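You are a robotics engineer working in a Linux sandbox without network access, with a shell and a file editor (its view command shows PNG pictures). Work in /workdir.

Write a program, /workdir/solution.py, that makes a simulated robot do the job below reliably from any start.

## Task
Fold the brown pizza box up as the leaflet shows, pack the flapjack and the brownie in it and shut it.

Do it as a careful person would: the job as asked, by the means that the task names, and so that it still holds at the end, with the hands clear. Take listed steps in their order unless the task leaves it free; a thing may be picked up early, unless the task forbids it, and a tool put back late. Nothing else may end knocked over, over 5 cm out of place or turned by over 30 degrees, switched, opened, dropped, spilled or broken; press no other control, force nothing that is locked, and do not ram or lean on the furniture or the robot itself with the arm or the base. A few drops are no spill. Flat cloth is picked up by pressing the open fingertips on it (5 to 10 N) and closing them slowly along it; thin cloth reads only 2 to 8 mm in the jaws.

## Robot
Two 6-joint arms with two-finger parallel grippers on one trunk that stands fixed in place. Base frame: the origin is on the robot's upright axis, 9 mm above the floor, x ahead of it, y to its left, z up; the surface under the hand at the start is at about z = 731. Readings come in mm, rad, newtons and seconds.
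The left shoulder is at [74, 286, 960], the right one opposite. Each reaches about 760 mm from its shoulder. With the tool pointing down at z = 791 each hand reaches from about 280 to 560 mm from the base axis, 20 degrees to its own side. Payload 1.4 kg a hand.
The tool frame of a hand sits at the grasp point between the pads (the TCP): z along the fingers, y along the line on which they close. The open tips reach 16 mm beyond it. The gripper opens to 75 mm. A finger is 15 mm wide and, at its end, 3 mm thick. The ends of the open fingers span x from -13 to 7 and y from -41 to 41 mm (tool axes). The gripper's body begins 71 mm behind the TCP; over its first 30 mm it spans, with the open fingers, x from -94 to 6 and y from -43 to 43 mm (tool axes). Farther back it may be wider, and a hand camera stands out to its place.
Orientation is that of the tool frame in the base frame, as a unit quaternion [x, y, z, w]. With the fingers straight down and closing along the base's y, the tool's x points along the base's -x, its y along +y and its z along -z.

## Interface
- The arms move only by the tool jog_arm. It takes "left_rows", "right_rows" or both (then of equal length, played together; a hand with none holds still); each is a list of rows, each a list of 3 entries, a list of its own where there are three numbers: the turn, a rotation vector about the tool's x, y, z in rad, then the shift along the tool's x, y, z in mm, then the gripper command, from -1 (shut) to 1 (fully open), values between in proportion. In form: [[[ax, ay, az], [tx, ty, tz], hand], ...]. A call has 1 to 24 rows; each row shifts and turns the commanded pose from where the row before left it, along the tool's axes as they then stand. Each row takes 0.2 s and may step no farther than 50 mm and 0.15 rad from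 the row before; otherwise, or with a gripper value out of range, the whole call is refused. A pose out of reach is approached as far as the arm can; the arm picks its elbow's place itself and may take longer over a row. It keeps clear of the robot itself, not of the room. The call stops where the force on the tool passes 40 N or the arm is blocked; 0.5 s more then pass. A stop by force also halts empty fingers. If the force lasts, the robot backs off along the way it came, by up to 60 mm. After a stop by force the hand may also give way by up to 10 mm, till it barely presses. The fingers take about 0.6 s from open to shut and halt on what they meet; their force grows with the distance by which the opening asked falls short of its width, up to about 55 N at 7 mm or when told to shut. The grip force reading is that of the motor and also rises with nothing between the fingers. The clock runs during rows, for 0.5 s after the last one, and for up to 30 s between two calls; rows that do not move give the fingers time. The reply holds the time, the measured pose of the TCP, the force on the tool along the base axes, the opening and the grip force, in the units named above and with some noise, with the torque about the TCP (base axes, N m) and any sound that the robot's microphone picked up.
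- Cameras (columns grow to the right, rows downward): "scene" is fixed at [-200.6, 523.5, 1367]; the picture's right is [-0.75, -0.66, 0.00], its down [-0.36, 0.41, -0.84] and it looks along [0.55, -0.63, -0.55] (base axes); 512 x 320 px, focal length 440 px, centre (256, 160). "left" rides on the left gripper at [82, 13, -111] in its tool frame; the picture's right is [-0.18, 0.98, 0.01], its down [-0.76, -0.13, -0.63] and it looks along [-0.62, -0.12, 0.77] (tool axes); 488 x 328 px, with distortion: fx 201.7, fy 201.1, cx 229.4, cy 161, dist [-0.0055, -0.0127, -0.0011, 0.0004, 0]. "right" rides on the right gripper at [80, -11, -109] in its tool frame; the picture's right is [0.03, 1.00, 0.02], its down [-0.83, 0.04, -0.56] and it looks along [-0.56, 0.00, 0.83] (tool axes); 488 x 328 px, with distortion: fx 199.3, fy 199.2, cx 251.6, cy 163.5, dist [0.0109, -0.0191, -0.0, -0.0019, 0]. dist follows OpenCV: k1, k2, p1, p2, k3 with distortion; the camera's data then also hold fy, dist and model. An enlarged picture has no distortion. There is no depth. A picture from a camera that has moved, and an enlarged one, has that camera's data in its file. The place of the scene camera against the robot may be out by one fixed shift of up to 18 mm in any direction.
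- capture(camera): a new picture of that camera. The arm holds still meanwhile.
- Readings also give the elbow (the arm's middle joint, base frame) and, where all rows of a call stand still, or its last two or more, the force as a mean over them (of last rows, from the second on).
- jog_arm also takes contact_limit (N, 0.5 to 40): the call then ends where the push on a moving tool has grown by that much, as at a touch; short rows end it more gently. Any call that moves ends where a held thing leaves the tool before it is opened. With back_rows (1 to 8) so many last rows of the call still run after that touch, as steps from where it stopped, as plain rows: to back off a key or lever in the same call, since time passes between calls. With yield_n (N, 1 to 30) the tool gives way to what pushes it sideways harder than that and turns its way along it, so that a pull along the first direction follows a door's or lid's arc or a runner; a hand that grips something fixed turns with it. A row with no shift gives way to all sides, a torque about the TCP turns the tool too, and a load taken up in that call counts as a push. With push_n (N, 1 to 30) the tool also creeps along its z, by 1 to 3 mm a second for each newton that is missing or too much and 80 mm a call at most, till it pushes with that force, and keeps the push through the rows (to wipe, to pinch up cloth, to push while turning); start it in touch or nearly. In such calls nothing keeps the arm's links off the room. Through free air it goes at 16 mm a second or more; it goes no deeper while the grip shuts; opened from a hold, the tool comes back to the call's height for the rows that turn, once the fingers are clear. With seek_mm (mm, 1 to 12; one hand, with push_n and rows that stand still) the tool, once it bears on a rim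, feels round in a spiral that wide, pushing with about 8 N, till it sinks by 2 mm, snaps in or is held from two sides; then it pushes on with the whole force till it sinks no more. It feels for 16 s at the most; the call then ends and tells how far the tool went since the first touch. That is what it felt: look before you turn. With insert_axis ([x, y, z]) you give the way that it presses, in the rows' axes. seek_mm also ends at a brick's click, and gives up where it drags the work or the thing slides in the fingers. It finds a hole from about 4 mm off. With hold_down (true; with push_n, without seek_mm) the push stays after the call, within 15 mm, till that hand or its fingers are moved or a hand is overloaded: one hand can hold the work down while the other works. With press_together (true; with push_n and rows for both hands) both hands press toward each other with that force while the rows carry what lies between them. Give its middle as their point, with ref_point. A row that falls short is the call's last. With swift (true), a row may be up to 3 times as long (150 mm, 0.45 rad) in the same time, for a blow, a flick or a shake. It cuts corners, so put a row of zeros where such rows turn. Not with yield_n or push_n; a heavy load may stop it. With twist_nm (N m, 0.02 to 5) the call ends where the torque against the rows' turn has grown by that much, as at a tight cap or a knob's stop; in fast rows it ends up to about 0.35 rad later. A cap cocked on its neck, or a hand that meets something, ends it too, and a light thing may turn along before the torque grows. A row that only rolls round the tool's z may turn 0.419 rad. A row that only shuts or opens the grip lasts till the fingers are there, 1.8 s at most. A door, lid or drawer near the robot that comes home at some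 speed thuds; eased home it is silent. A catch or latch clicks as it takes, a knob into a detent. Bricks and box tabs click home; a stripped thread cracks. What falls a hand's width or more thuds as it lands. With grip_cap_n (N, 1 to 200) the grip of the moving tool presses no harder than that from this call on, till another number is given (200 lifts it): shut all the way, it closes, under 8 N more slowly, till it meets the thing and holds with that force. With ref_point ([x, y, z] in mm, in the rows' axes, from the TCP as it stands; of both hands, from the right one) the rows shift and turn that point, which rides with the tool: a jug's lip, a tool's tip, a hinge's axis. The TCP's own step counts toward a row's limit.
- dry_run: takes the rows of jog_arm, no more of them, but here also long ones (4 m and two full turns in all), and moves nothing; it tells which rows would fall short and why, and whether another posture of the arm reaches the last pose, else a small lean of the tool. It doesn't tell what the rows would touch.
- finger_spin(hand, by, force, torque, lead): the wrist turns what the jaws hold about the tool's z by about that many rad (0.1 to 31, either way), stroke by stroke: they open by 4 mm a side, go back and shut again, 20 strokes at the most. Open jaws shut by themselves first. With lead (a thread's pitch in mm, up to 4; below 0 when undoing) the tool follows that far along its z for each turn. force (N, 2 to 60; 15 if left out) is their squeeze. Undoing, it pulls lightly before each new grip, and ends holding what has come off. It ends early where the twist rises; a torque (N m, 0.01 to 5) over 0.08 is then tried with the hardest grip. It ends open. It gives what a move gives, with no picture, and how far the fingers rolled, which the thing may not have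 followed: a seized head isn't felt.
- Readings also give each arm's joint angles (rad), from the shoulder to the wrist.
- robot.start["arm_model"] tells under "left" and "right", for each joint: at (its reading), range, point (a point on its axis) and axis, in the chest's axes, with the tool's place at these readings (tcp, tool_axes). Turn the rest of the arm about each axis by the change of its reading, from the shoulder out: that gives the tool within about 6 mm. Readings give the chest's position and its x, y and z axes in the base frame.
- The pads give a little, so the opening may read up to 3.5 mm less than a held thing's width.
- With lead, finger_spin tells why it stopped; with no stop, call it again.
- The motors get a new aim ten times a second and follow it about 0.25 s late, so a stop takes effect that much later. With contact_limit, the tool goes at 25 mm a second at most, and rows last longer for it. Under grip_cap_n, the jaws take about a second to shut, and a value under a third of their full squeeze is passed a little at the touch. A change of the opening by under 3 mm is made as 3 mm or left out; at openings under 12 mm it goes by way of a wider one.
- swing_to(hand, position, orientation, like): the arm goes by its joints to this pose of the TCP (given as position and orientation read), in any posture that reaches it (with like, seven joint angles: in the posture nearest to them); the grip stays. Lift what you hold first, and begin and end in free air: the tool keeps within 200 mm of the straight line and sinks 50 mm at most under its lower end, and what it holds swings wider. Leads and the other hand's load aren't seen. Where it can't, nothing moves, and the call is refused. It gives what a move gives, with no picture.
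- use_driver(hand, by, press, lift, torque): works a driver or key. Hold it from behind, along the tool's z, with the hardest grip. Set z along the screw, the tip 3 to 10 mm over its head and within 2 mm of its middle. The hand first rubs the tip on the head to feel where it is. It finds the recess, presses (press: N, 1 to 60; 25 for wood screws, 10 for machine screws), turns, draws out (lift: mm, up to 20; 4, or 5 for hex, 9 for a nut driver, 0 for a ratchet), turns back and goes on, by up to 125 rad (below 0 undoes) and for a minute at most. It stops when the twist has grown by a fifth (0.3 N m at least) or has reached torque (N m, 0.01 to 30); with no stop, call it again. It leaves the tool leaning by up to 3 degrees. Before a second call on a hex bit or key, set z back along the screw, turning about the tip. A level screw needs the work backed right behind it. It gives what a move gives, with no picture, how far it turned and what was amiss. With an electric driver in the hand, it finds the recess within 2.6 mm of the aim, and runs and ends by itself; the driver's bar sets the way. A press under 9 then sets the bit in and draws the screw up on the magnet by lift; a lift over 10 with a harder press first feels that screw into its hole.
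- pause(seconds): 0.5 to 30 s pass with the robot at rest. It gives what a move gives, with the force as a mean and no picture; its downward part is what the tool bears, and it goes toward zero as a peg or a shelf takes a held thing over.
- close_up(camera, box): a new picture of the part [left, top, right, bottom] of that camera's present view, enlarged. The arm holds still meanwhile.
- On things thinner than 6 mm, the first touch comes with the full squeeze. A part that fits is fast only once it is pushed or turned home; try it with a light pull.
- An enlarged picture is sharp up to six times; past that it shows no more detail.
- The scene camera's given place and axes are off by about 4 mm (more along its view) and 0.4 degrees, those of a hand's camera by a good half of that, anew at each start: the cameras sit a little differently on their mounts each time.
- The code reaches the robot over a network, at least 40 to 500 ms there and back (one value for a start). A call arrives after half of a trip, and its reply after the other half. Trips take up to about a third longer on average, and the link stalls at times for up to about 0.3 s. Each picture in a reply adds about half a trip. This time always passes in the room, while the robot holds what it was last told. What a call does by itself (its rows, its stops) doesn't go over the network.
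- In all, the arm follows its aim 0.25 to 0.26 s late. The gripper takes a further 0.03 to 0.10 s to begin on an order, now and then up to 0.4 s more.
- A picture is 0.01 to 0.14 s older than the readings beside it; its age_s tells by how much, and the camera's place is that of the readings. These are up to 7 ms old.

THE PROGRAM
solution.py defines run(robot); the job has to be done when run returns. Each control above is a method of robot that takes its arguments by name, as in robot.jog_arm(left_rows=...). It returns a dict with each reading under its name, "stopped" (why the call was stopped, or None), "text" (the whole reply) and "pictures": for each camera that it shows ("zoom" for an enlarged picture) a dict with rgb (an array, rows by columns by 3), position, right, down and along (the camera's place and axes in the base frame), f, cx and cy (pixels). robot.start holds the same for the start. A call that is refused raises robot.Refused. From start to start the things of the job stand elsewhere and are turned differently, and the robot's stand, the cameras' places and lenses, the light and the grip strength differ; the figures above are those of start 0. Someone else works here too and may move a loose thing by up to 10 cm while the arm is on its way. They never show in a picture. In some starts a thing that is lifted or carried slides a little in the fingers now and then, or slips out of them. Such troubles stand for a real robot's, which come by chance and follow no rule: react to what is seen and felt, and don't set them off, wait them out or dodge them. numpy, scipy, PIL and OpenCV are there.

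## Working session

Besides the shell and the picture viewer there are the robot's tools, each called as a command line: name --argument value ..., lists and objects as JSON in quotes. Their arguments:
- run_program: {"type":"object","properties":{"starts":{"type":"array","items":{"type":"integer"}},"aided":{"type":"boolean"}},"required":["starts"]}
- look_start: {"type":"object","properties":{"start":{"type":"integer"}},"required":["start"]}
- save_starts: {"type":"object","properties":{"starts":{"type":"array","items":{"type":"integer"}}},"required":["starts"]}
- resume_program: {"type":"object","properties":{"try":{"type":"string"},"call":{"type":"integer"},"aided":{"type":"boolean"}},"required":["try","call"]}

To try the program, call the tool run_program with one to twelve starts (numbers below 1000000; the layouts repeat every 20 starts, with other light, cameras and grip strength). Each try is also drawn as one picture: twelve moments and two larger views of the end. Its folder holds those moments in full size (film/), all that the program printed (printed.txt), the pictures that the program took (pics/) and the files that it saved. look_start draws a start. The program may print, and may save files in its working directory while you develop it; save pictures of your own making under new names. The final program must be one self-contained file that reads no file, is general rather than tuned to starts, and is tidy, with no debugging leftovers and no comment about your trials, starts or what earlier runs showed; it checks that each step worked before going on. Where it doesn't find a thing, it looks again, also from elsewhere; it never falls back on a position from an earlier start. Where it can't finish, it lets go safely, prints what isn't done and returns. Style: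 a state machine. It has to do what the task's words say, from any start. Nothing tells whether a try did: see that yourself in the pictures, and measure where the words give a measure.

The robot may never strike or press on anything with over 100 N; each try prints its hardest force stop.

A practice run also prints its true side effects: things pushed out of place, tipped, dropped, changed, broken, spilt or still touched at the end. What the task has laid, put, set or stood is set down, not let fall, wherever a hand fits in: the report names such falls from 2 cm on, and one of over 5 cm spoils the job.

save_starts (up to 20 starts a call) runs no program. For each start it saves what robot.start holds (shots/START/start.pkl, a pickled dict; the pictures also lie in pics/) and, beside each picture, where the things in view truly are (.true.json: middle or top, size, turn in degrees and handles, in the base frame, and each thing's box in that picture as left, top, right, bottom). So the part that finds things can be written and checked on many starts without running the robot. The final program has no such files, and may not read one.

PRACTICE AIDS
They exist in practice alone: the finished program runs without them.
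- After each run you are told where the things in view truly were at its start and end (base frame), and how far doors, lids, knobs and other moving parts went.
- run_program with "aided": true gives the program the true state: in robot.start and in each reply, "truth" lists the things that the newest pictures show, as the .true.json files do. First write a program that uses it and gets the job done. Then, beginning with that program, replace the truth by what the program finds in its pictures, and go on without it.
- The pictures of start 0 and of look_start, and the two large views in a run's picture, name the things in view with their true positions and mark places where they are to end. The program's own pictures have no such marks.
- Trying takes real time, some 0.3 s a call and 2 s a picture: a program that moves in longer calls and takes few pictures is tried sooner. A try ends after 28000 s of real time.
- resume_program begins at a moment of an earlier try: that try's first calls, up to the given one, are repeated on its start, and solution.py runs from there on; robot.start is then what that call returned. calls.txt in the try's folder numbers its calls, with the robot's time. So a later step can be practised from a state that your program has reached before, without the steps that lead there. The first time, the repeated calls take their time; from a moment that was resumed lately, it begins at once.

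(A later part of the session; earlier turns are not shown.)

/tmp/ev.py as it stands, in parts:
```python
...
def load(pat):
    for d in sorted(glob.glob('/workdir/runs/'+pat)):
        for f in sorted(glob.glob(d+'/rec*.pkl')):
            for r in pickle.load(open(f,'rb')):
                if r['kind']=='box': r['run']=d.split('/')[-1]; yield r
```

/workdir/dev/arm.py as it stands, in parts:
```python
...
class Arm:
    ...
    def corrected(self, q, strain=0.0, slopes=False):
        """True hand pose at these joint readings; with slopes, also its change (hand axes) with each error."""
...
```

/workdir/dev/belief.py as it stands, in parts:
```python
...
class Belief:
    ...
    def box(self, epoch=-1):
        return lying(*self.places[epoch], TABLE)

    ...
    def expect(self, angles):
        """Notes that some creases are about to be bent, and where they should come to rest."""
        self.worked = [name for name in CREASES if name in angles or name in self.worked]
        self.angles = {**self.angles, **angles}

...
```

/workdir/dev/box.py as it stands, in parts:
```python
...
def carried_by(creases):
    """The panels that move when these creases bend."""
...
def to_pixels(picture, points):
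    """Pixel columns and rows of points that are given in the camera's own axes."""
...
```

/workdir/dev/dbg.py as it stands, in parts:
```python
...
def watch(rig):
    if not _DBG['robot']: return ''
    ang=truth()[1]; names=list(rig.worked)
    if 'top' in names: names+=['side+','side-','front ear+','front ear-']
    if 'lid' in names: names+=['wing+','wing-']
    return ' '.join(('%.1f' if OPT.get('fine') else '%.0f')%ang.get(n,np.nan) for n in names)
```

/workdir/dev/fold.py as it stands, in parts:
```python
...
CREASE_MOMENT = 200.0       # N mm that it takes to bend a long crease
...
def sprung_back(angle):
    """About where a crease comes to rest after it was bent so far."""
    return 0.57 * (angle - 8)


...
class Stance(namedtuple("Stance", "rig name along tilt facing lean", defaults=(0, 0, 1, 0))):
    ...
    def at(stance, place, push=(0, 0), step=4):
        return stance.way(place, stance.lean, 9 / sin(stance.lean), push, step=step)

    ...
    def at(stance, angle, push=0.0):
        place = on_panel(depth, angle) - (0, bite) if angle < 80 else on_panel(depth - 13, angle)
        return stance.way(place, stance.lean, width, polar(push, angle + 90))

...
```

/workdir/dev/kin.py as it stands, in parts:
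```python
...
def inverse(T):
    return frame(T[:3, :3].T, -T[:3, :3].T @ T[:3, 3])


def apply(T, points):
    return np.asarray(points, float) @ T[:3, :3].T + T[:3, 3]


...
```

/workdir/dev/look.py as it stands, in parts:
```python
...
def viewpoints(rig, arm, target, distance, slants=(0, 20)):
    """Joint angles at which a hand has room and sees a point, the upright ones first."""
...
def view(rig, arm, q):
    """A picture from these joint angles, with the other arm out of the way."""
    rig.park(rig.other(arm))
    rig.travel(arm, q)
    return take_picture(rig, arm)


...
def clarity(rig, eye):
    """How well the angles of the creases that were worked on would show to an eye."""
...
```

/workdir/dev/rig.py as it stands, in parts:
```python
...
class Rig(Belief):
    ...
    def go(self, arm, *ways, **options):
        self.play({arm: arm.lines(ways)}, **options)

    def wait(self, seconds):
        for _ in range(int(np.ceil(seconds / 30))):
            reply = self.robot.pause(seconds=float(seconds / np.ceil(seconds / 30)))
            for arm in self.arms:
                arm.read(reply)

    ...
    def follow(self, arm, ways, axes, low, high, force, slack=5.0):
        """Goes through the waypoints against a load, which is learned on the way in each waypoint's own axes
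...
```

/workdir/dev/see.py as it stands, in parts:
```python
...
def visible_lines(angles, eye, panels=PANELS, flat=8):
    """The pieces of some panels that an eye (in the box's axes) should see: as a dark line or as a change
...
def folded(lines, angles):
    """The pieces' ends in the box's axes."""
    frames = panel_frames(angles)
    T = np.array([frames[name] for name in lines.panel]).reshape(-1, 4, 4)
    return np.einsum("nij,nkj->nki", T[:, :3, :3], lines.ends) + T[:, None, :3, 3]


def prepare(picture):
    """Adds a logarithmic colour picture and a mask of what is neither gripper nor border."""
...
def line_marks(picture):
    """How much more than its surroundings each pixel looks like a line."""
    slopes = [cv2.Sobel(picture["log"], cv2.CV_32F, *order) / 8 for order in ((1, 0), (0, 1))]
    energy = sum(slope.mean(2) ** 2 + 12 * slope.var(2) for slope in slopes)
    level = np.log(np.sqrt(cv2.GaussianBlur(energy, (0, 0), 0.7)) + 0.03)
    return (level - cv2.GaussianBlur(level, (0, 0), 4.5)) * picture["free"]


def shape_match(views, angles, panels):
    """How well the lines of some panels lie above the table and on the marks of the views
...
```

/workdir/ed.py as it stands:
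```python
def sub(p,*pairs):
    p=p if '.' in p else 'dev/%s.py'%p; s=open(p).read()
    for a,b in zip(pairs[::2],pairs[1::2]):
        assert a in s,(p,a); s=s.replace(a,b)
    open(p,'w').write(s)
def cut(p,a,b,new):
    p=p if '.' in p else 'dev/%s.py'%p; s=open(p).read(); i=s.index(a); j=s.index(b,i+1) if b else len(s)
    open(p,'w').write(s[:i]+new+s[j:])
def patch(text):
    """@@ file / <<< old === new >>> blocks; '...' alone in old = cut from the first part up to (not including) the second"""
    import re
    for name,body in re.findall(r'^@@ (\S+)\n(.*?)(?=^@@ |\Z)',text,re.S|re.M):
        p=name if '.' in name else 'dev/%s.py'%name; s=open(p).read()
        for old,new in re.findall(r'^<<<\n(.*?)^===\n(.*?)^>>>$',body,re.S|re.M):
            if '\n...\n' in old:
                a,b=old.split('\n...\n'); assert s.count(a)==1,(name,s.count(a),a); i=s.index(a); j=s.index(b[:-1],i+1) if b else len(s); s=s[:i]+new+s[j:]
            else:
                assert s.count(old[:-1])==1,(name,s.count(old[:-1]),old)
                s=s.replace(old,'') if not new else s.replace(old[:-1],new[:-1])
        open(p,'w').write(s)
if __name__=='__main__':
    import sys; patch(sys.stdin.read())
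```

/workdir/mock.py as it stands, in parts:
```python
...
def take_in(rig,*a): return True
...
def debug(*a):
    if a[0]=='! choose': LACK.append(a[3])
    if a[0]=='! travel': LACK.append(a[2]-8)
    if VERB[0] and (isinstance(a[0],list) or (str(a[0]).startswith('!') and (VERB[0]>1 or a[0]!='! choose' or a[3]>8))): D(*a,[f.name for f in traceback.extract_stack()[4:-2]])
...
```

```bash
cd /workdir && cat dev/see.py; cat /tmp/rec.py
```

```text
from box import *  #DEV
from scipy import ndimage
from scipy.linalg import block_diag
from collections import namedtuple
from itertools import product

PIECE = 18.0
GREEN, BLUE = 1, 2


Lines = namedtuple("Lines", "panel dark ends")


def box_lines():
    """Short pieces of all lines of the card: their panels, their kinds (edge, slot, or the crease's name),
    their ends and their outward directions."""
    lines = [("floor", "slot", (29 * s, 84.8), (66 * s, 84.8), (0, 1)) for s in (1, -1)]
    for name, (_, _, _, outline) in PANELS.items():
        corners = np.array(outline, float)
        spin = np.sign(cv2.contourArea(corners.astype(np.float32), True))
        hinges = [(n, np.array(p[1]), np.array(p[2])) for n, p in PANELS.items() if name in (n, p[0]) and p[0]]
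        for a, b in zip(corners, np.roll(corners, -1, 0)):
            kind = next((n for n, p, d in hinges if abs((a - p) @ d) < 0.1 and abs((b - p) @ d) < 0.1), "edge")
            if kind != name:
                lines.append((name, kind, a, b, unit([b[1] - a[1], a[0] - b[0]]) * spin))
    pieces = []
    for name, kind, a, b, out in lines:
        stops = np.linspace(a, b, int(np.linalg.norm(np.subtract(b, a)) / PIECE + 0.45) + 1)
        pieces += [(name, kind, ends, out) for ends in zip(stops[:-1], stops[1:])]
    return [np.array(column) for column in zip(*pieces)]


LINE_PANELS, LINE_KINDS, LINE_ENDS, LINE_OUTS = box_lines()


def hidden(points, eye, frames):
    """Which points of the box have a panel between them and the eye."""
    covered = np.zeros(len(points), bool)
    for name, T in frames.items():
        local, origin = (points - T[:3, 3]) @ T[:3, :3], (eye - T[:3, 3]) @ T[:3, :3]
        face = CARD if origin[2] > CARD / 2 else 0.0
        behind = (local[:, 2] - face) * np.sign(origin[2] - face) < -0.3
        hits = origin + (local[behind] - origin) * (face - origin[2]) / (local[behind, 2:] - origin[2])
        covered[behind] |= (hits[:, :2] @ HULLS[name][:, :2].T + HULLS[name][:, 2]).max(1) < -0.6
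    return covered


def visible_lines(angles, eye, panels=PANELS, flat=8):
    """The pieces of some panels that an eye (in the box's axes) should see: as a dark line or as a change
    of shade, and with their ends on the blank. The gap beside an ear is one line while it lies about flat."""
    frames = panel_frames(angles)
    T, middles = np.array([frames[name] for name in LINE_PANELS]), LINE_ENDS.mean(1)
    view = unit(np.einsum("nji,nj->ni", T[:, :3, :3], eye - T[:, :3, 3]) - np.insert(middles, 2, CARD / 2, 1))
    edge, bent = LINE_KINDS == "edge", np.array([angles.get(kind, 0) > 25 for kind in LINE_KINDS])
    rim = edge & ((view[:, :2] * LINE_OUTS).sum(1) > 0.25)
    gap = np.zeros_like(edge)
    for (side, across_), (end, along) in product((("side+", 1), ("side-", -1)), (("front", 1), ("back", -1))):
        if abs(angles[side]) + abs(angles[end]) < flat:
            gap |= edge & (np.abs(middles * [across_, along] - [88.5, 116.3]) < [2.5, 24.8]).all(1)
    heights = np.where(bent | (rim & ~gap), CARD / 2, CARD * (view[:, 2] > 0))
    ends = np.insert(LINE_ENDS + 1.4 * (gap[:, None] * LINE_OUTS)[:, None], 2, heights[:, None], 2)
    points = np.einsum("nij,nj->ni", T[:, :3, :3], ends.mean(1)) + T[:, :3, 3]
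    points += unit(eye - points) * np.where(edge | (LINE_KINDS == "slot"), 0.5, 5.0)[:, None]
    seen = np.isin(LINE_PANELS, list(panels)) & ~(gap & (np.abs(middles[:, 0]) > 89)) & ~hidden(points, eye, frames)
    return Lines(LINE_PANELS[seen], (gap | rim | ~(edge | bent))[seen], ends[seen])


def folded(lines, angles):
    """The pieces' ends in the box's axes."""
    frames = panel_frames(angles)
    T = np.array([frames[name] for name in lines.panel]).reshape(-1, 4, 4)
    return np.einsum("nij,nkj->nki", T[:, :3, :3], lines.ends) + T[:, None, :3, 3]


def prepare(picture):
    """Adds a logarithmic colour picture and a mask of what is neither gripper nor border."""
    rgb = picture["rgb"].astype(np.float32)
    smooth = cv2.GaussianBlur(rgb, (0, 0), 1.0)
    level = np.percentile(smooth[..., 0], 75)
    warmth = (smooth[..., 0] - smooth[..., 2]) / (smooth[..., 0] + 12)
    grey = (smooth[..., 0] < 0.16 * level) | ((smooth[..., 0] < 0.5 * level) & (warmth < 0.2))
    grey = cv2.morphologyEx(grey.astype(np.uint8), cv2.MORPH_OPEN, np.ones((5, 5)))
    picture["free"] = 1.0 - cv2.dilate(grey, np.ones((9, 9))).astype(np.float32)
    picture["log"] = np.log(rgb + 12)
    return picture


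def line_responses(picture, ends, dark, widths, reach):
    """For each piece, how much the picture looks like its line at each sideways offset (half pixels)."""
    along = ends[:, 1] - ends[:, 0]
    normal = unit(along[:, ::-1] * [1, -1])
    pad = 16
    offsets = np.arange(-2 * reach - pad, 2 * reach + pad + 1) / 2
    shares = np.linspace(0.08, 0.92, 12)
    grid = (ends[:, None, None, 0] + shares[None, :, None, None] * along[:, None, None]
            + offsets[None, None, :, None] * normal[:, None, None]).astype(np.float32)
    flat = grid.reshape(-1, len(offsets), 2)
    strips = cv2.remap(picture["log"], flat, None, cv2.INTER_LINEAR, borderMode=cv2.BORDER_REPLICATE)
    profiles = strips.reshape(len(ends), len(shares), -1, 3).mean(1)
    free = cv2.remap(picture["free"], flat, None, cv2.INTER_NEAREST).reshape(len(ends), len(shares), -1).mean(1) > 0.9
    responses = np.zeros(free.shape)
    for i, profile in enumerate(profiles):
        sigma = np.clip(0.9 * widths[i], 1.8, 7.0)
        ridge = ndimage.gaussian_filter1d(profile.mean(1) - profile.mean(), sigma, order=2) * sigma ** 2 * 2.5
        if dark[i]:
            strength = np.maximum(ridge, 0)
        else:
            slope = ndimage.gaussian_filter1d(profile, 2.0, axis=0, order=1) * 5.0
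            grey = slope.mean(1)
            strength = np.sqrt(grey ** 2 + 4 * ((slope - grey[:, None]) ** 2).sum(1))
        peaks = (strength >= np.roll(strength, 1)) & (strength > np.roll(strength, -1)) & free[i]
        near = ndimage.maximum_filter1d(strength * free[i], 17)
        responses[i] = peaks * strength ** 2 / (strength ** 2 + 0.05 ** 2) * strength / (near + 1e-6)
    return responses[:, pad:-pad], free[:, pad:-pad]


def fit_lines(picture, dark, place, prior, rounds=3):
    """Fits parameters so that the pieces, put before the camera by place(parameters), lie on the picture's lines.

    The parameters are 0 with covariance prior beforehand. Gives them with their covariance and each piece's match.
    """
    rng = np.random.default_rng(0)
    count = len(prior)
    x, spread = np.zeros(count), prior
    weight = np.linalg.inv(prior)
    steps = 0.02 * np.sqrt(np.diag(prior))
    match, seen = np.zeros(len(dark)), np.zeros(len(dark), bool)
    size = picture["rgb"].shape[1::-1]
    for _ in range(rounds):
        points = place(x)
        ends = to_pixels(picture, points)
        middle = ends.mean(1)
        use = ((points[..., 2].min(1) > 40) & (np.linalg.norm(ends[:, 1] - ends[:, 0], axis=1) > 3)
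               & (middle > -10).all(1) & (middle < np.add(size, 10)).all(1))
        if use.sum() < 3:
            return x, prior, match * 0, seen
        ends, middle = ends[use], middle[use]
        shifts = np.stack([(to_pixels(picture, place(x + d)[use]).mean(1) - middle) / d.sum()
                           for d in np.diag(steps)], -1)
        normal = unit((ends[:, 1] - ends[:, 0])[:, ::-1] * [1, -1])
        A = np.einsum("ni,nij->nj", normal, shifts)
        scatter = np.sqrt(np.einsum("ni,ij,nj->n", A, spread, A))
        reach = int(np.clip(3 * np.percentile(scatter, 90), 8, 90))
        scale = picture["f"] / points[use].mean(1)[:, 2]
        peaks, free = line_responses(picture, ends, dark[use], CARD * scale, reach)
        rows = np.arange(len(A))
        noise = np.hypot(0.5, 0.6 * scale)
        shift, cover = np.zeros(count), spread
        while True:
            blur = max(np.median(np.sqrt(np.einsum("ni,ij,nj->n", A, cover, A))) / 4, np.median(noise))
            lags = np.arange(-int(5 * blur), int(5 * blur) + 1) / 2
            ridge = np.exp(ndimage.grey_dilation(np.log(peaks + 1e-3), structure=[-0.5 * (lags / blur) ** 2]))
            ridge = np.where(free, ridge, np.maximum(ridge, 0.15))
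            tries = rng.multivariate_normal(shift, cover, 3000)
            columns = np.clip(np.rint(2 * (tries @ A.T + reach)).astype(int), 0, 4 * reach)
            score = ridge[rows, columns].sum(1) - 0.25 * np.einsum("ki,ij,kj->k", tries + x, weight, tries + x)
            best = tries[np.argsort(score)[-60:]]
            shift, cover = best[-15:].mean(0), 0.6 * np.cov(best.T).reshape(count, count) + 0.15 * cover
            if blur <= np.median(noise):
                break
        offsets = np.arange(-2 * reach, 2 * reach + 1) / 2
        for slack in (3.0, 2.5, 2.0, 1.5, 1.5):
            likely = peaks * np.exp(-0.5 * ((offsets - (A @ shift)[:, None]) / (slack * noise[:, None])) ** 2)
            strength = likely.max(1)
            W = A.T * strength / (2 * noise ** 2)
            covariance = np.linalg.inv(W @ A + weight)
            shift = covariance @ (W @ offsets[likely.argmax(1)] - weight @ x)
        x = x + shift
        spread = 0.12 * spread + 6 * covariance
        match[:], seen[:] = 0, False
        match[use] = strength
        seen[use] = free[rows, np.clip(np.rint(2 * (A @ shift + reach)).astype(int), 0, 4 * reach)]
    return x, covariance, match, seen


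Fit = namedtuple("Fit", "shift covariance match weakest")


def fit_box(picture, hand, lens, prior, angles, worked):
    """Fits the hand's pose in the box's axes to the lines of the panels that have not been worked on. Gives also
    each seen piece's match, and the mean match of those that run across or along the box, if less."""
    panels = [name for name in PANELS if name not in carried_by(worked)]
    bent = [name for name in panels if angles.get(name)]
    lines = visible_lines(angles, (hand @ lens)[:3, 3], panels)

    def place(x):
        shape = {**angles, **{name: angles[name] + change for name, change in zip(bent, x[6:])}}
        return apply(inverse(hand @ shifted(x) @ lens), folded(lines, shape))

    x, covariance, match, seen = fit_lines(picture, lines.dark, place, block_diag(prior, *[2.5 ** 2] * len(bent)))
    picture.setdefault('drawn', []).append((place(x)[seen], match[seen]))  #DEV
    ways = unit(np.diff(folded(lines, angles)[seen], axis=1)[:, 0])[:, :2] ** 2
    return Fit(x[:6], covariance[:6, :6], match[seen], (match[seen] @ ways / (ways.sum(0) + 1)).min())


def line_marks(picture):
    """How much more than its surroundings each pixel looks like a line."""
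    slopes = [cv2.Sobel(picture["log"], cv2.CV_32F, *order) / 8 for order in ((1, 0), (0, 1))]
    energy = sum(slope.mean(2) ** 2 + 12 * slope.var(2) for slope in slopes)
    level = np.log(np.sqrt(cv2.GaussianBlur(energy, (0, 0), 0.7)) + 0.03)
    return (level - cv2.GaussianBlur(level, (0, 0), 4.5)) * picture["free"]


def shape_match(views, angles, panels):
    """How well the lines of some panels lie above the table and on the marks of the views
    (picture, marks, camera in the box's axes)."""
    total = 0
    for picture, marks, camera in views:
        ends = folded(visible_lines(angles, camera[:3, 3], panels, 0), angles)
        sunk, ends = -1 - ends[..., 2].min(initial=-1), apply(inverse(camera), ends)
        pixels = np.rint(16 * to_pixels(picture, ends[ends[..., 2].min(1) > 40])).astype(np.int32)
        drawn = cv2.polylines(np.zeros(marks.shape, np.uint8), pixels, False, 255, 1, cv2.LINE_AA, 4)
        total += marks.ravel() @ drawn.ravel() / 255 / picture["f"] - 0.1 * sunk
    return total / len(views)


def find_shape(views, angles, worked):
    """The creases' angles that fit the views best. Those that were worked on may stand anyhow, the other bent
    ones near where they stood. Many shapes are kept as long as panels farther out are unknown."""
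    def cost(shape):
        change = [(shape[name] - angles[name]) / (50 if name in worked else 15) for name in CREASES]
        return 0.03 * np.square(change).sum() - shape_match(views, shape, set(PANELS) - set(carried_by(unknown)))

    shapes, unknown = [angles], [name for name in CREASES if name in worked]
    for name in unknown + [name for name in CREASES if name in worked or angles[name]]:
        step = np.degrees(2 / min(depth_of(name), 80))
        tried = np.arange(-25, 125, step) if unknown else shapes[0][name] + np.arange(-24, 25, 1.2)
        unknown = unknown[1:]
        shapes = sorted(({**shape, name: angle} for shape in shapes for angle in tried), key=cost)
        shapes = shapes[:30 if set(unknown) & set(carried_by([name])) else 1]
    return shapes[0]


def edge_maps(picture):
    """For each of 12 directions, how clearly a line runs that way through each pixel."""
    smooth = cv2.GaussianBlur(picture["log"], (0, 0), 0.8)
    slopes = cv2.Sobel(smooth, cv2.CV_32F, 0, 1) - 1j * cv2.Sobel(smooth, cv2.CV_32F, 1, 0)
    aligned, energy = (ndimage.gaussian_filter(part.sum(2), 1.8) for part in (slopes ** 2, np.abs(slopes) ** 2))
    aligned /= energy + 0.3 * ndimage.gaussian_filter(energy, 7) + np.percentile(energy, 30)
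    return np.array([np.maximum((aligned * np.exp(-2j * np.pi * k / 12)).real, 0) ** 2 for k in range(12)], np.float32)


def search(picture, camera, ends, xs, ys, yaws, count):
    """The likeliest places (x, y, yaw) on a grid for a thing whose lines have these ends, best first."""
    step = xs[1] - xs[0]
    slack = 2 * int(0.7 * step * picture["f"] / (camera[2, 3] - ends[..., 2].mean()) + 0.5) + 1
    maps = np.pad(ndimage.maximum_filter(edge_maps(picture), (1, slack, slack)), ((0,), (1,), (1,)))
    maps[:, 1:-1, 1:-1] -= ndimage.uniform_filter(maps, (1, 41, 41))[:, 1:-1, 1:-1] / 2
    view = inverse(camera)
    grid = np.stack(np.meshgrid(xs, ys, 0, indexing="ij"), -1) @ view[:3, :3].T
    scores = []
    for yaw in yaws:
        a, b = (to_pixels(picture, (grid + apply(view @ frame(turn([0, 0, yaw])), ends[:, k])).astype(np.float32))
                for k in (0, 1))
        way = np.rint(np.arctan2(*(b - a).T[::-1]).T * 12 / np.pi).astype(int) % 12
        spot = np.clip((a + b) / 2 + 1.5, 0, np.array(maps.shape[:0:-1]) - 1).astype(int)
        scores.append(maps[way, spot[..., 1], spot[..., 0]].mean(-1))
    scores = np.array(scores)
    peaks = np.argwhere(scores == ndimage.maximum_filter(scores, 5))
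    peaks = peaks[np.argsort(-scores[tuple(peaks.T)])[:count]]
    search.scores = scores[tuple(peaks.T)]  #DEV
    return [np.array([xs[i], ys[j], yaws[k]]) for k, i, j in peaks]


def top_view(picture, image, camera, plane, xs, ys):
    """An image that belongs to the picture, sampled on a grid in a plane."""
    grid = apply(inverse(camera) @ plane, np.stack(np.broadcast_arrays(xs[:, None], ys, 0), -1))
    return cv2.remap(image, to_pixels(picture, grid).astype(np.float32), None, cv2.INTER_LINEAR)


def redness(picture, against=GREEN):
    """How much redder than wood and card each pixel is, against another colour."""
    smooth = cv2.GaussianBlur(np.log(picture["rgb"].astype(np.float32) + 6), (0, 0), 1.5)
    red = smooth[..., 0] - smooth[..., against]
    return red - np.median(red[smooth[..., 0] >= np.percentile(smooth[..., 0], 60)])


def speckle(picture):
    """Fine texture without a direction, in units of that of wood and card."""
    green = picture["log"][..., 1]
    slopes = cv2.Sobel(green, cv2.CV_32F, 0, 1) + 1j * cv2.Sobel(green, cv2.CV_32F, 1, 0)
    aligned, energy = (ndimage.gaussian_filter(part, 1.5) for part in (slopes ** 2, np.abs(slopes) ** 2))
    grain = np.sqrt(np.maximum(energy - np.abs(aligned), 1e-6))
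    return grain / np.median(grain[green >= np.percentile(green, 60)])


BAR = np.array([125.0, 52.0, 20.0])
BAR_CORNERS = np.array([[1, 1, 0], [-1, 1, 0], [-1, -1, 0], [1, -1, 0]]) * BAR / 2
BAR_RIM = np.array([[a + (b - a) * k / 5, a + (b - a) * (k + 1) / 5]
                    for a, b in zip(BAR_CORNERS, np.roll(BAR_CORNERS, -1, 0)) for k in range(5)])


def fit_bar(picture, camera, top):
    """Moves the frame of a bar's top face onto the picture's lines. Gives it with how much it looks like a bar."""
    def moved(x):
        return top @ frame(turn([0, 0, x[3]]), x[:3])

    x, _, match, _ = fit_lines({**picture, "free": np.ones_like(picture["free"])}, np.zeros(len(BAR_RIM), bool),
                               lambda x: apply(inverse(camera) @ moved(x), BAR_RIM), np.diag([3, 3, 0.5, 0.04]) ** 2, 2)
    face = (moved(x), np.linspace(-55, 55, 40), np.linspace(-19, 19, 14))
    red, rough = (np.percentile(top_view(picture, image(picture), camera, *face), 15) for image in (redness, speckle))
    picture.setdefault('bars', []).append((moved(x), match, red, rough))  #DEV
    return moved(x), match.mean() * np.clip(rough / 2.5, 0, 1) * np.clip(3 + red / 0.08, 0, 1)
import sys,pickle,glob; sys.path.insert(0,'dev')
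import builtins
from viz import *
from truth import *
np.set_printoptions(precision=1,suppress=True,linewidth=200)
def recs(run,kind=None):
    for d in sorted(glob.glob('runs/'+run)):
        for f in sorted(glob.glob(d+'/rec*.pkl')):
            for r in pickle.load(open(f,'rb')):
                if kind in (None,r['kind']): r['run']=d[5:]; prepare(r['picture']); yield r
```

```bash
cd /workdir && cat > /tmp/sr.py <<'E'
import sys,pickle,glob; sys.path.insert(0,'/workdir/dev')
from see import *
from truth import *
np.set_printoptions(precision=2,suppress=True,linewidth=200)
def shapes(run):
    for d in sorted(glob.glob('/workdir/runs/'+run)):
        for f in sorted(glob.glob(d+'/rec*.pkl')):
            for r in pickle.load(open(f,'rb')):
                if r['kind']=='shape':
                    r['run']=d.split('/')[-1]; r['V']=[(prepare(p),line_marks(p),c) for p,c in r['views']]; yield r
def crop(r,angs,names,w=110,k=4):
    out=[]
    for p,m,c in r['V']:
        im=cv2.resize((255*(p['rgb'][...,::-1]/255.)**.8).astype('uint8'),None,fx=k,fy=k,interpolation=cv2.INTER_CUBIC); P=[]
        for a,col in zip(angs,((0,255,0),(0,0,255))):
            e=to_pixels(p,apply(inverse(c),folded(visible_lines(a,c[:3,3],names,0),a))); P.append(e.reshape(-1,2))
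            for q in e.mean(1): cv2.circle(im,tuple(np.rint((q+.5)*k).astype(int).tolist()),2,col,-1)
        x,y=np.clip(np.vstack(P).mean(0),[w,w*.7],[488-w,328-w*.7]); x,y=int((x-w)*k),int((y-w*.7)*k)
        out.append(im[y:y+int(1.4*w*k),x:x+2*w*k])
    return np.hstack(out)
if __name__=='__main__':
    for r in shapes(sys.argv[1]):
        print(r['run'],r['call'],[(n,round(r['found'][n]),round(r['ang'][n])) for n in r['worked']],[c[:3,3].round().tolist() for _,_,c in r['V']])
        if r['ang'][r['worked'][0]]<10:
            n=r['worked'][0]
            for v in r['V']: print(np.array([shape_match([v],{**r['found'],n:a},carried_by([n])) for a in range(-4,22,2)]))
E
python3 /tmp/sr.py '059*'; python3 - <<'E'
import sys; sys.path.insert(0,'/tmp')
from sr import *
R=[r for r in shapes('059*') if (r['run'][-2:],r['call']) in (('29',133),('27',132))]
cv2.imwrite('/workdir/my/t.png',np.vstack([crop(r,[{**r['found'],**r['ang']},r['found']],carried_by(['side+']),120,3) for r in R]))
E
```

```text
059_start20 141 [('side+', 6, 6)] [[125.0, -144.0, 207.0], [-58.0, 42.0, 207.0]]
[0.64 0.67 0.69 0.69 0.68 0.66 0.63 0.58 0.5  0.4  0.3  0.23 0.15]
[0.27 0.4  0.59 0.78 0.92 0.97 0.93 0.84 0.74 0.65 0.59 0.55 0.52]
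059_start20 194 [('side+', 79, 76)] [[121.0, -148.0, 206.0], [-60.0, 41.0, 208.0]]
059_start20 221 [('side+', 76, 76)] [[67.0, 78.0, 256.0], [-41.0, 33.0, 239.0]]
059_start20 288 [('side-', 42, 42)] [[-224.0, 71.0, 207.0], [-131.0, 67.0, 245.0]]
059_start20 343 [('side+', 79, 81)] [[72.0, 76.0, 255.0], [-42.0, 36.0, 238.0]]
059_start27 132 [('side+', 17, 0)] [[150.0, -137.0, 207.0], [55.0, -117.0, 232.0]]
[0.11 0.12 0.13 0.14 0.16 0.19 0.21 0.26 0.32 0.38 0.42 0.41 0.33]
[0.46 0.5  0.53 0.55 0.55 0.55 0.54 0.53 0.52 0.51 0.5  0.5  0.5 ]
059_start27 185 [('side+', 8, 1)] [[144.0, -133.0, 216.0], [47.0, -115.0, 242.0]]
[0.46 0.47 0.49 0.5  0.52 0.54 0.55 0.54 0.48 0.44 0.36 0.26 0.17]
[0.23 0.27 0.31 0.34 0.37 0.39 0.4  0.4  0.4  0.4  0.4  0.4  0.41]
059_start27 240 [('side+', 68, 67)] [[154.0, -136.0, 208.0], [56.0, -117.0, 232.0]]
059_start27 302 [('side+', 84, 83)] [[40.0, 65.0, 258.0], [144.0, -138.0, 219.0]]
059_start27 335 [('side+', 80, 82)] [[97.0, -146.0, 220.0], [1.0, -11.0, 260.0]]
059_start29 133 [('side+', 12, 0)] [[176.0, -123.0, 204.0], [73.0, 75.0, 244.0]]
[0.19 0.3  0.42 0.53 0.59 0.67 0.75 0.84 0.89 0.79 0.53 0.25 0.12]
[0.08 0.06 0.06 0.06 0.07 0.08 0.09 0.09 0.1  0.11 0.11 0.11 0.12]
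059_start29 180 [('side+', 12, 0)] [[175.0, -123.0, 205.0], [74.0, 75.0, 243.0]]
[0.13 0.22 0.33 0.44 0.5  0.59 0.67 0.77 0.84 0.77 0.51 0.22 0.06]
[0.03 0.01 0.01 0.01 0.02 0.03 0.04 0.05 0.05 0.06 0.06 0.06 0.07]
059_start29 235 [('side+', 12, 0)] [[178.0, -122.0, 204.0], [74.0, 75.0, 243.0]]
[0.16 0.25 0.36 0.46 0.54 0.64 0.75 0.85 0.88 0.73 0.43 0.18 0.06]
[-0.01 -0.03 -0.04 -0.04 -0.03 -0.02 -0.01  0.    0.01  0.01  0.01  0.01  0.02]
059_start29 290 [('side+', 14, 5)] [[178.0, -122.0, 205.0], [75.0, 75.0, 243.0]]
[-0.1  -0.05  0.02  0.12  0.2   0.34  0.5   0.71  1.01  1.26  1.25  0.89  0.36]
[ 0.08  0.02 -0.02 -0.03 -0.03 -0.02 -0.01 -0.    0.    0.01  0.01  0.01  0.01]
059_start29 349 [('side+', 79, 80)] [[71.0, 76.0, 257.0], [178.0, -112.0, 220.0]]
```

View /workdir/my/t.png

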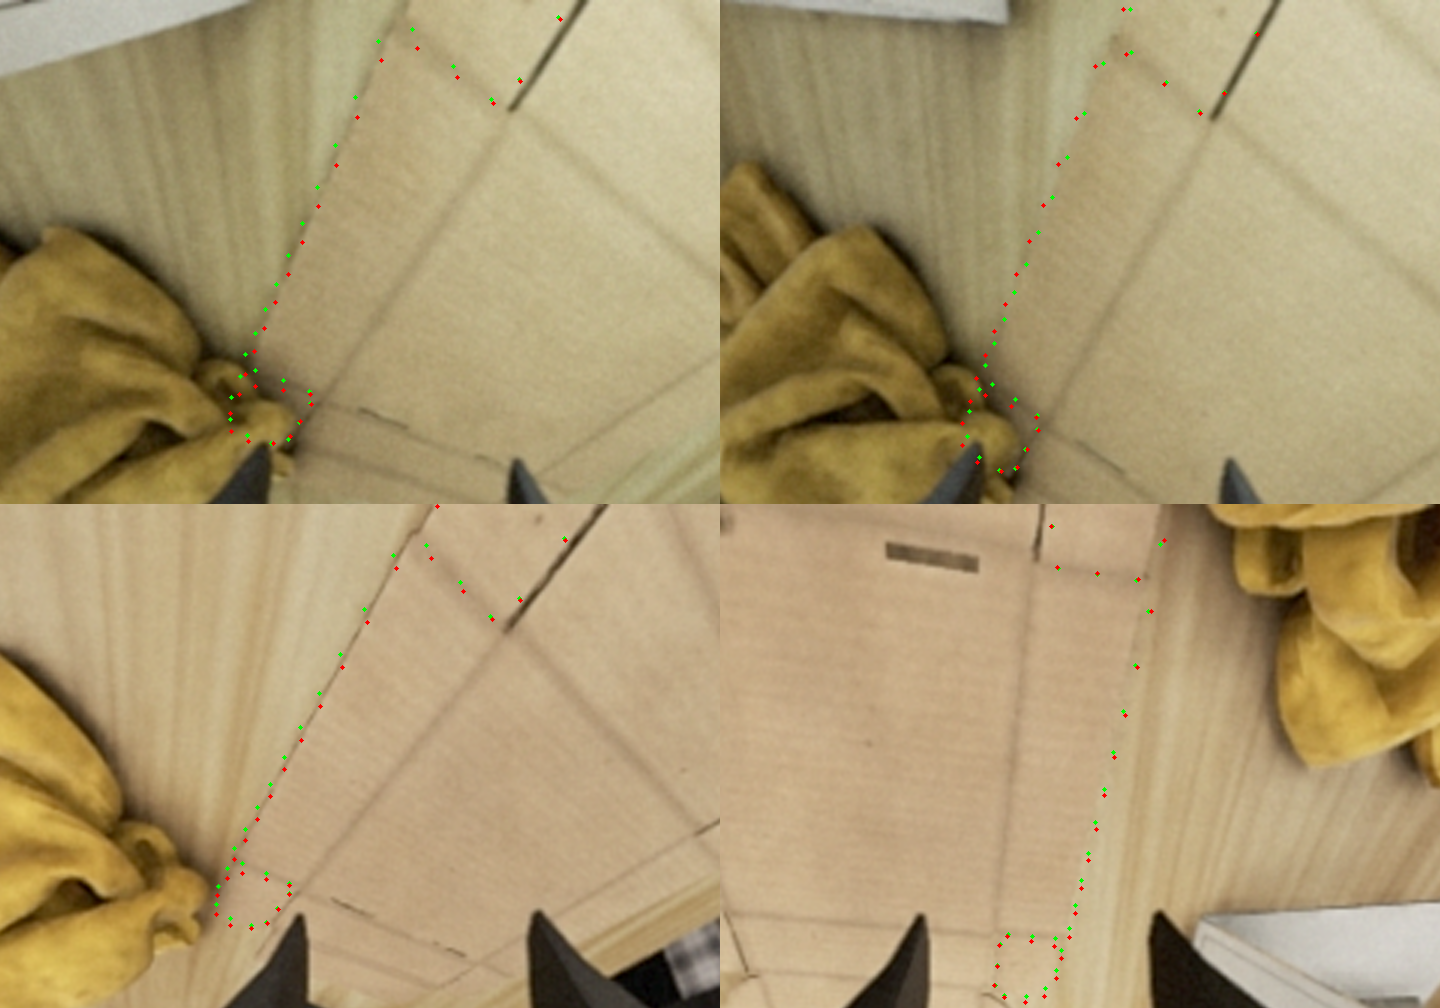

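```bash
cd /workdir
python3 ed.py <<'E'
@@ rig
<<<
                lag[0] += max(abs(lag[1]) - 7, 0)
===
                if abs(lag[1]) > 25:
                    return reached
                lag[0] += max(abs(lag[1]) - 10, 0)
>>>
<<<
        Gives how many of them were reached."""
===
        Gives how many of them were reached before the hand stuck or slipped off."""
>>>
@@ fold
<<<
    angles = (10, 22, 36, 50, 62) + (75,) * (name == "inner")
===
    angles = (10, 22, 34, 45) + (56,) * (name == "inner")
>>>
<<<
    rig.expect({"front": 3, "top": 15, name: 18} if name == "inner" else {name: sprung_back(angles[-1])})
===
    rig.expect({"front": 2, "top": 10, name: 12} if name == "inner" else {name: sprung_back(angles[-1])})
>>>
<<<
    rig.go(arm, at(stance, (depth + 6, 0), step=3), at(stance, (depth + 6, 0), (0, -5)), at(stance, (depth, 0), (-4, -5), 2))
===
    rig.go(arm, at(stance, (depth + 6, 0), step=3), at(stance, (depth + 6, 0), (0, -8)), at(stance, (depth, 0), (-4, -12), 2))
>>>
<<<
(depth, 0), (-force, -3))]),
===
(depth, 0), (-force, -10))]),
>>>
<<<
    rig.follow(arm, [at(stance, angle) for angle in angles], map(stance.swing_axes, angles),
               (3, 0, -2), (20, 4, 2), (CREASE_MOMENT / depth, 3 * (begin < 50), 0))
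    debug("bent", name, watch(rig))  #DEV
    rig.wait(dwell)
    rig.go(arm, *[at(stance, angle) for angle in np.linspace(to_angle, 0.48 * to_angle + 8, 4)])
===
    reached = rig.follow(arm, [at(stance, angle) for angle in angles], map(stance.swing_axes, angles),
                         (3, 0, -2), (20, 4, 2), (CREASE_MOMENT / depth, 3 * (begin < 50), 0))
    debug("bent", name, watch(rig))  #DEV
    if reached >= len(angles) - 1:
        rig.wait(dwell)
        rig.go(arm, *[at(stance, angle) for angle in np.linspace(to_angle, 0.48 * to_angle + 8, 4)])
>>>
@@ look
<<<
    places = [(q, apply(inverse(rig.box()) @ arm.corrected(q), arm.lens[:3, 3]))
...
def inspect(rig, arm):
===
    joints = list(viewpoints(rig, arm, apply(rig.box(), target), 250))
    eyes = np.array([apply(inverse(rig.box()) @ arm.corrected(q), arm.lens[:3, 3]) for q in joints])
    merits = [(clarity(rig, eye) if rig.worked else 0) - 0.3 * np.abs(q - arm.q).max() for q, eye in zip(joints, eyes)]
    apart = np.full(len(joints), 220.0 if rig.worked else 100.0)
    for _ in joints[:4]:
        best = np.argmax(merits + 5 * np.log(apart + 1))
        apart = np.minimum(apart, np.linalg.norm(np.cross(eyes - eyes[best], axis), axis=1))
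        picture = view(rig, arm, joints[best])
        camera = rig.take_in(arm, picture)
        if camera is not None:
            yield picture, line_marks(picture), camera


>>>
@@ job
<<<
        if rig.angles[name] < 13:
===
        if rig.angles[name] < 10:
>>>
E
sed -n '/^def close_views/,/^def approach/p' dev/look.py | tail -25; export OMP_NUM_THREADS=1; python3 build.py turns=9 troubles=3 && time python3 mock.py 9 | tail -5
```

```text
    apart = np.full(len(joints), 220.0 if rig.worked else 100.0)
    for _ in joints[:4]:
        best = np.argmax(merits + 5 * np.log(apart + 1))
        apart = np.minimum(apart, np.linalg.norm(np.cross(eyes - eyes[best], axis), axis=1))
        picture = view(rig, arm, joints[best])
        camera = rig.take_in(arm, picture)
        if camera is not None:
            yield picture, line_marks(picture), camera


def inspect(rig, arm):
    """Measures where the box now is, and the angles of its creases."""
    rig.box_moved(5, 0.035)
    views = list(islice(close_views(rig, arm), 2))
    if len(views) < 2:
        find_box(rig)
        views = list(islice(close_views(rig, arm), 2))
    if not views:
        raise Trouble("the box's shape is not to be made out")
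    rig.angles = find_shape(views, rig.angles, rig.worked)
    shape_report(rig, views)  #DEV
    rig.worked = []


def approach(rig, arm, way):
[0] ! place roll_and_lock [ 367. -165.   -7.] [370. -80.   4.] 0.5 2 ['work']
The box is folded, packed and shut.
9 ok 1196.4 s
real	0m50.215s
user	0m49.170s
sys	0m0.304s
```

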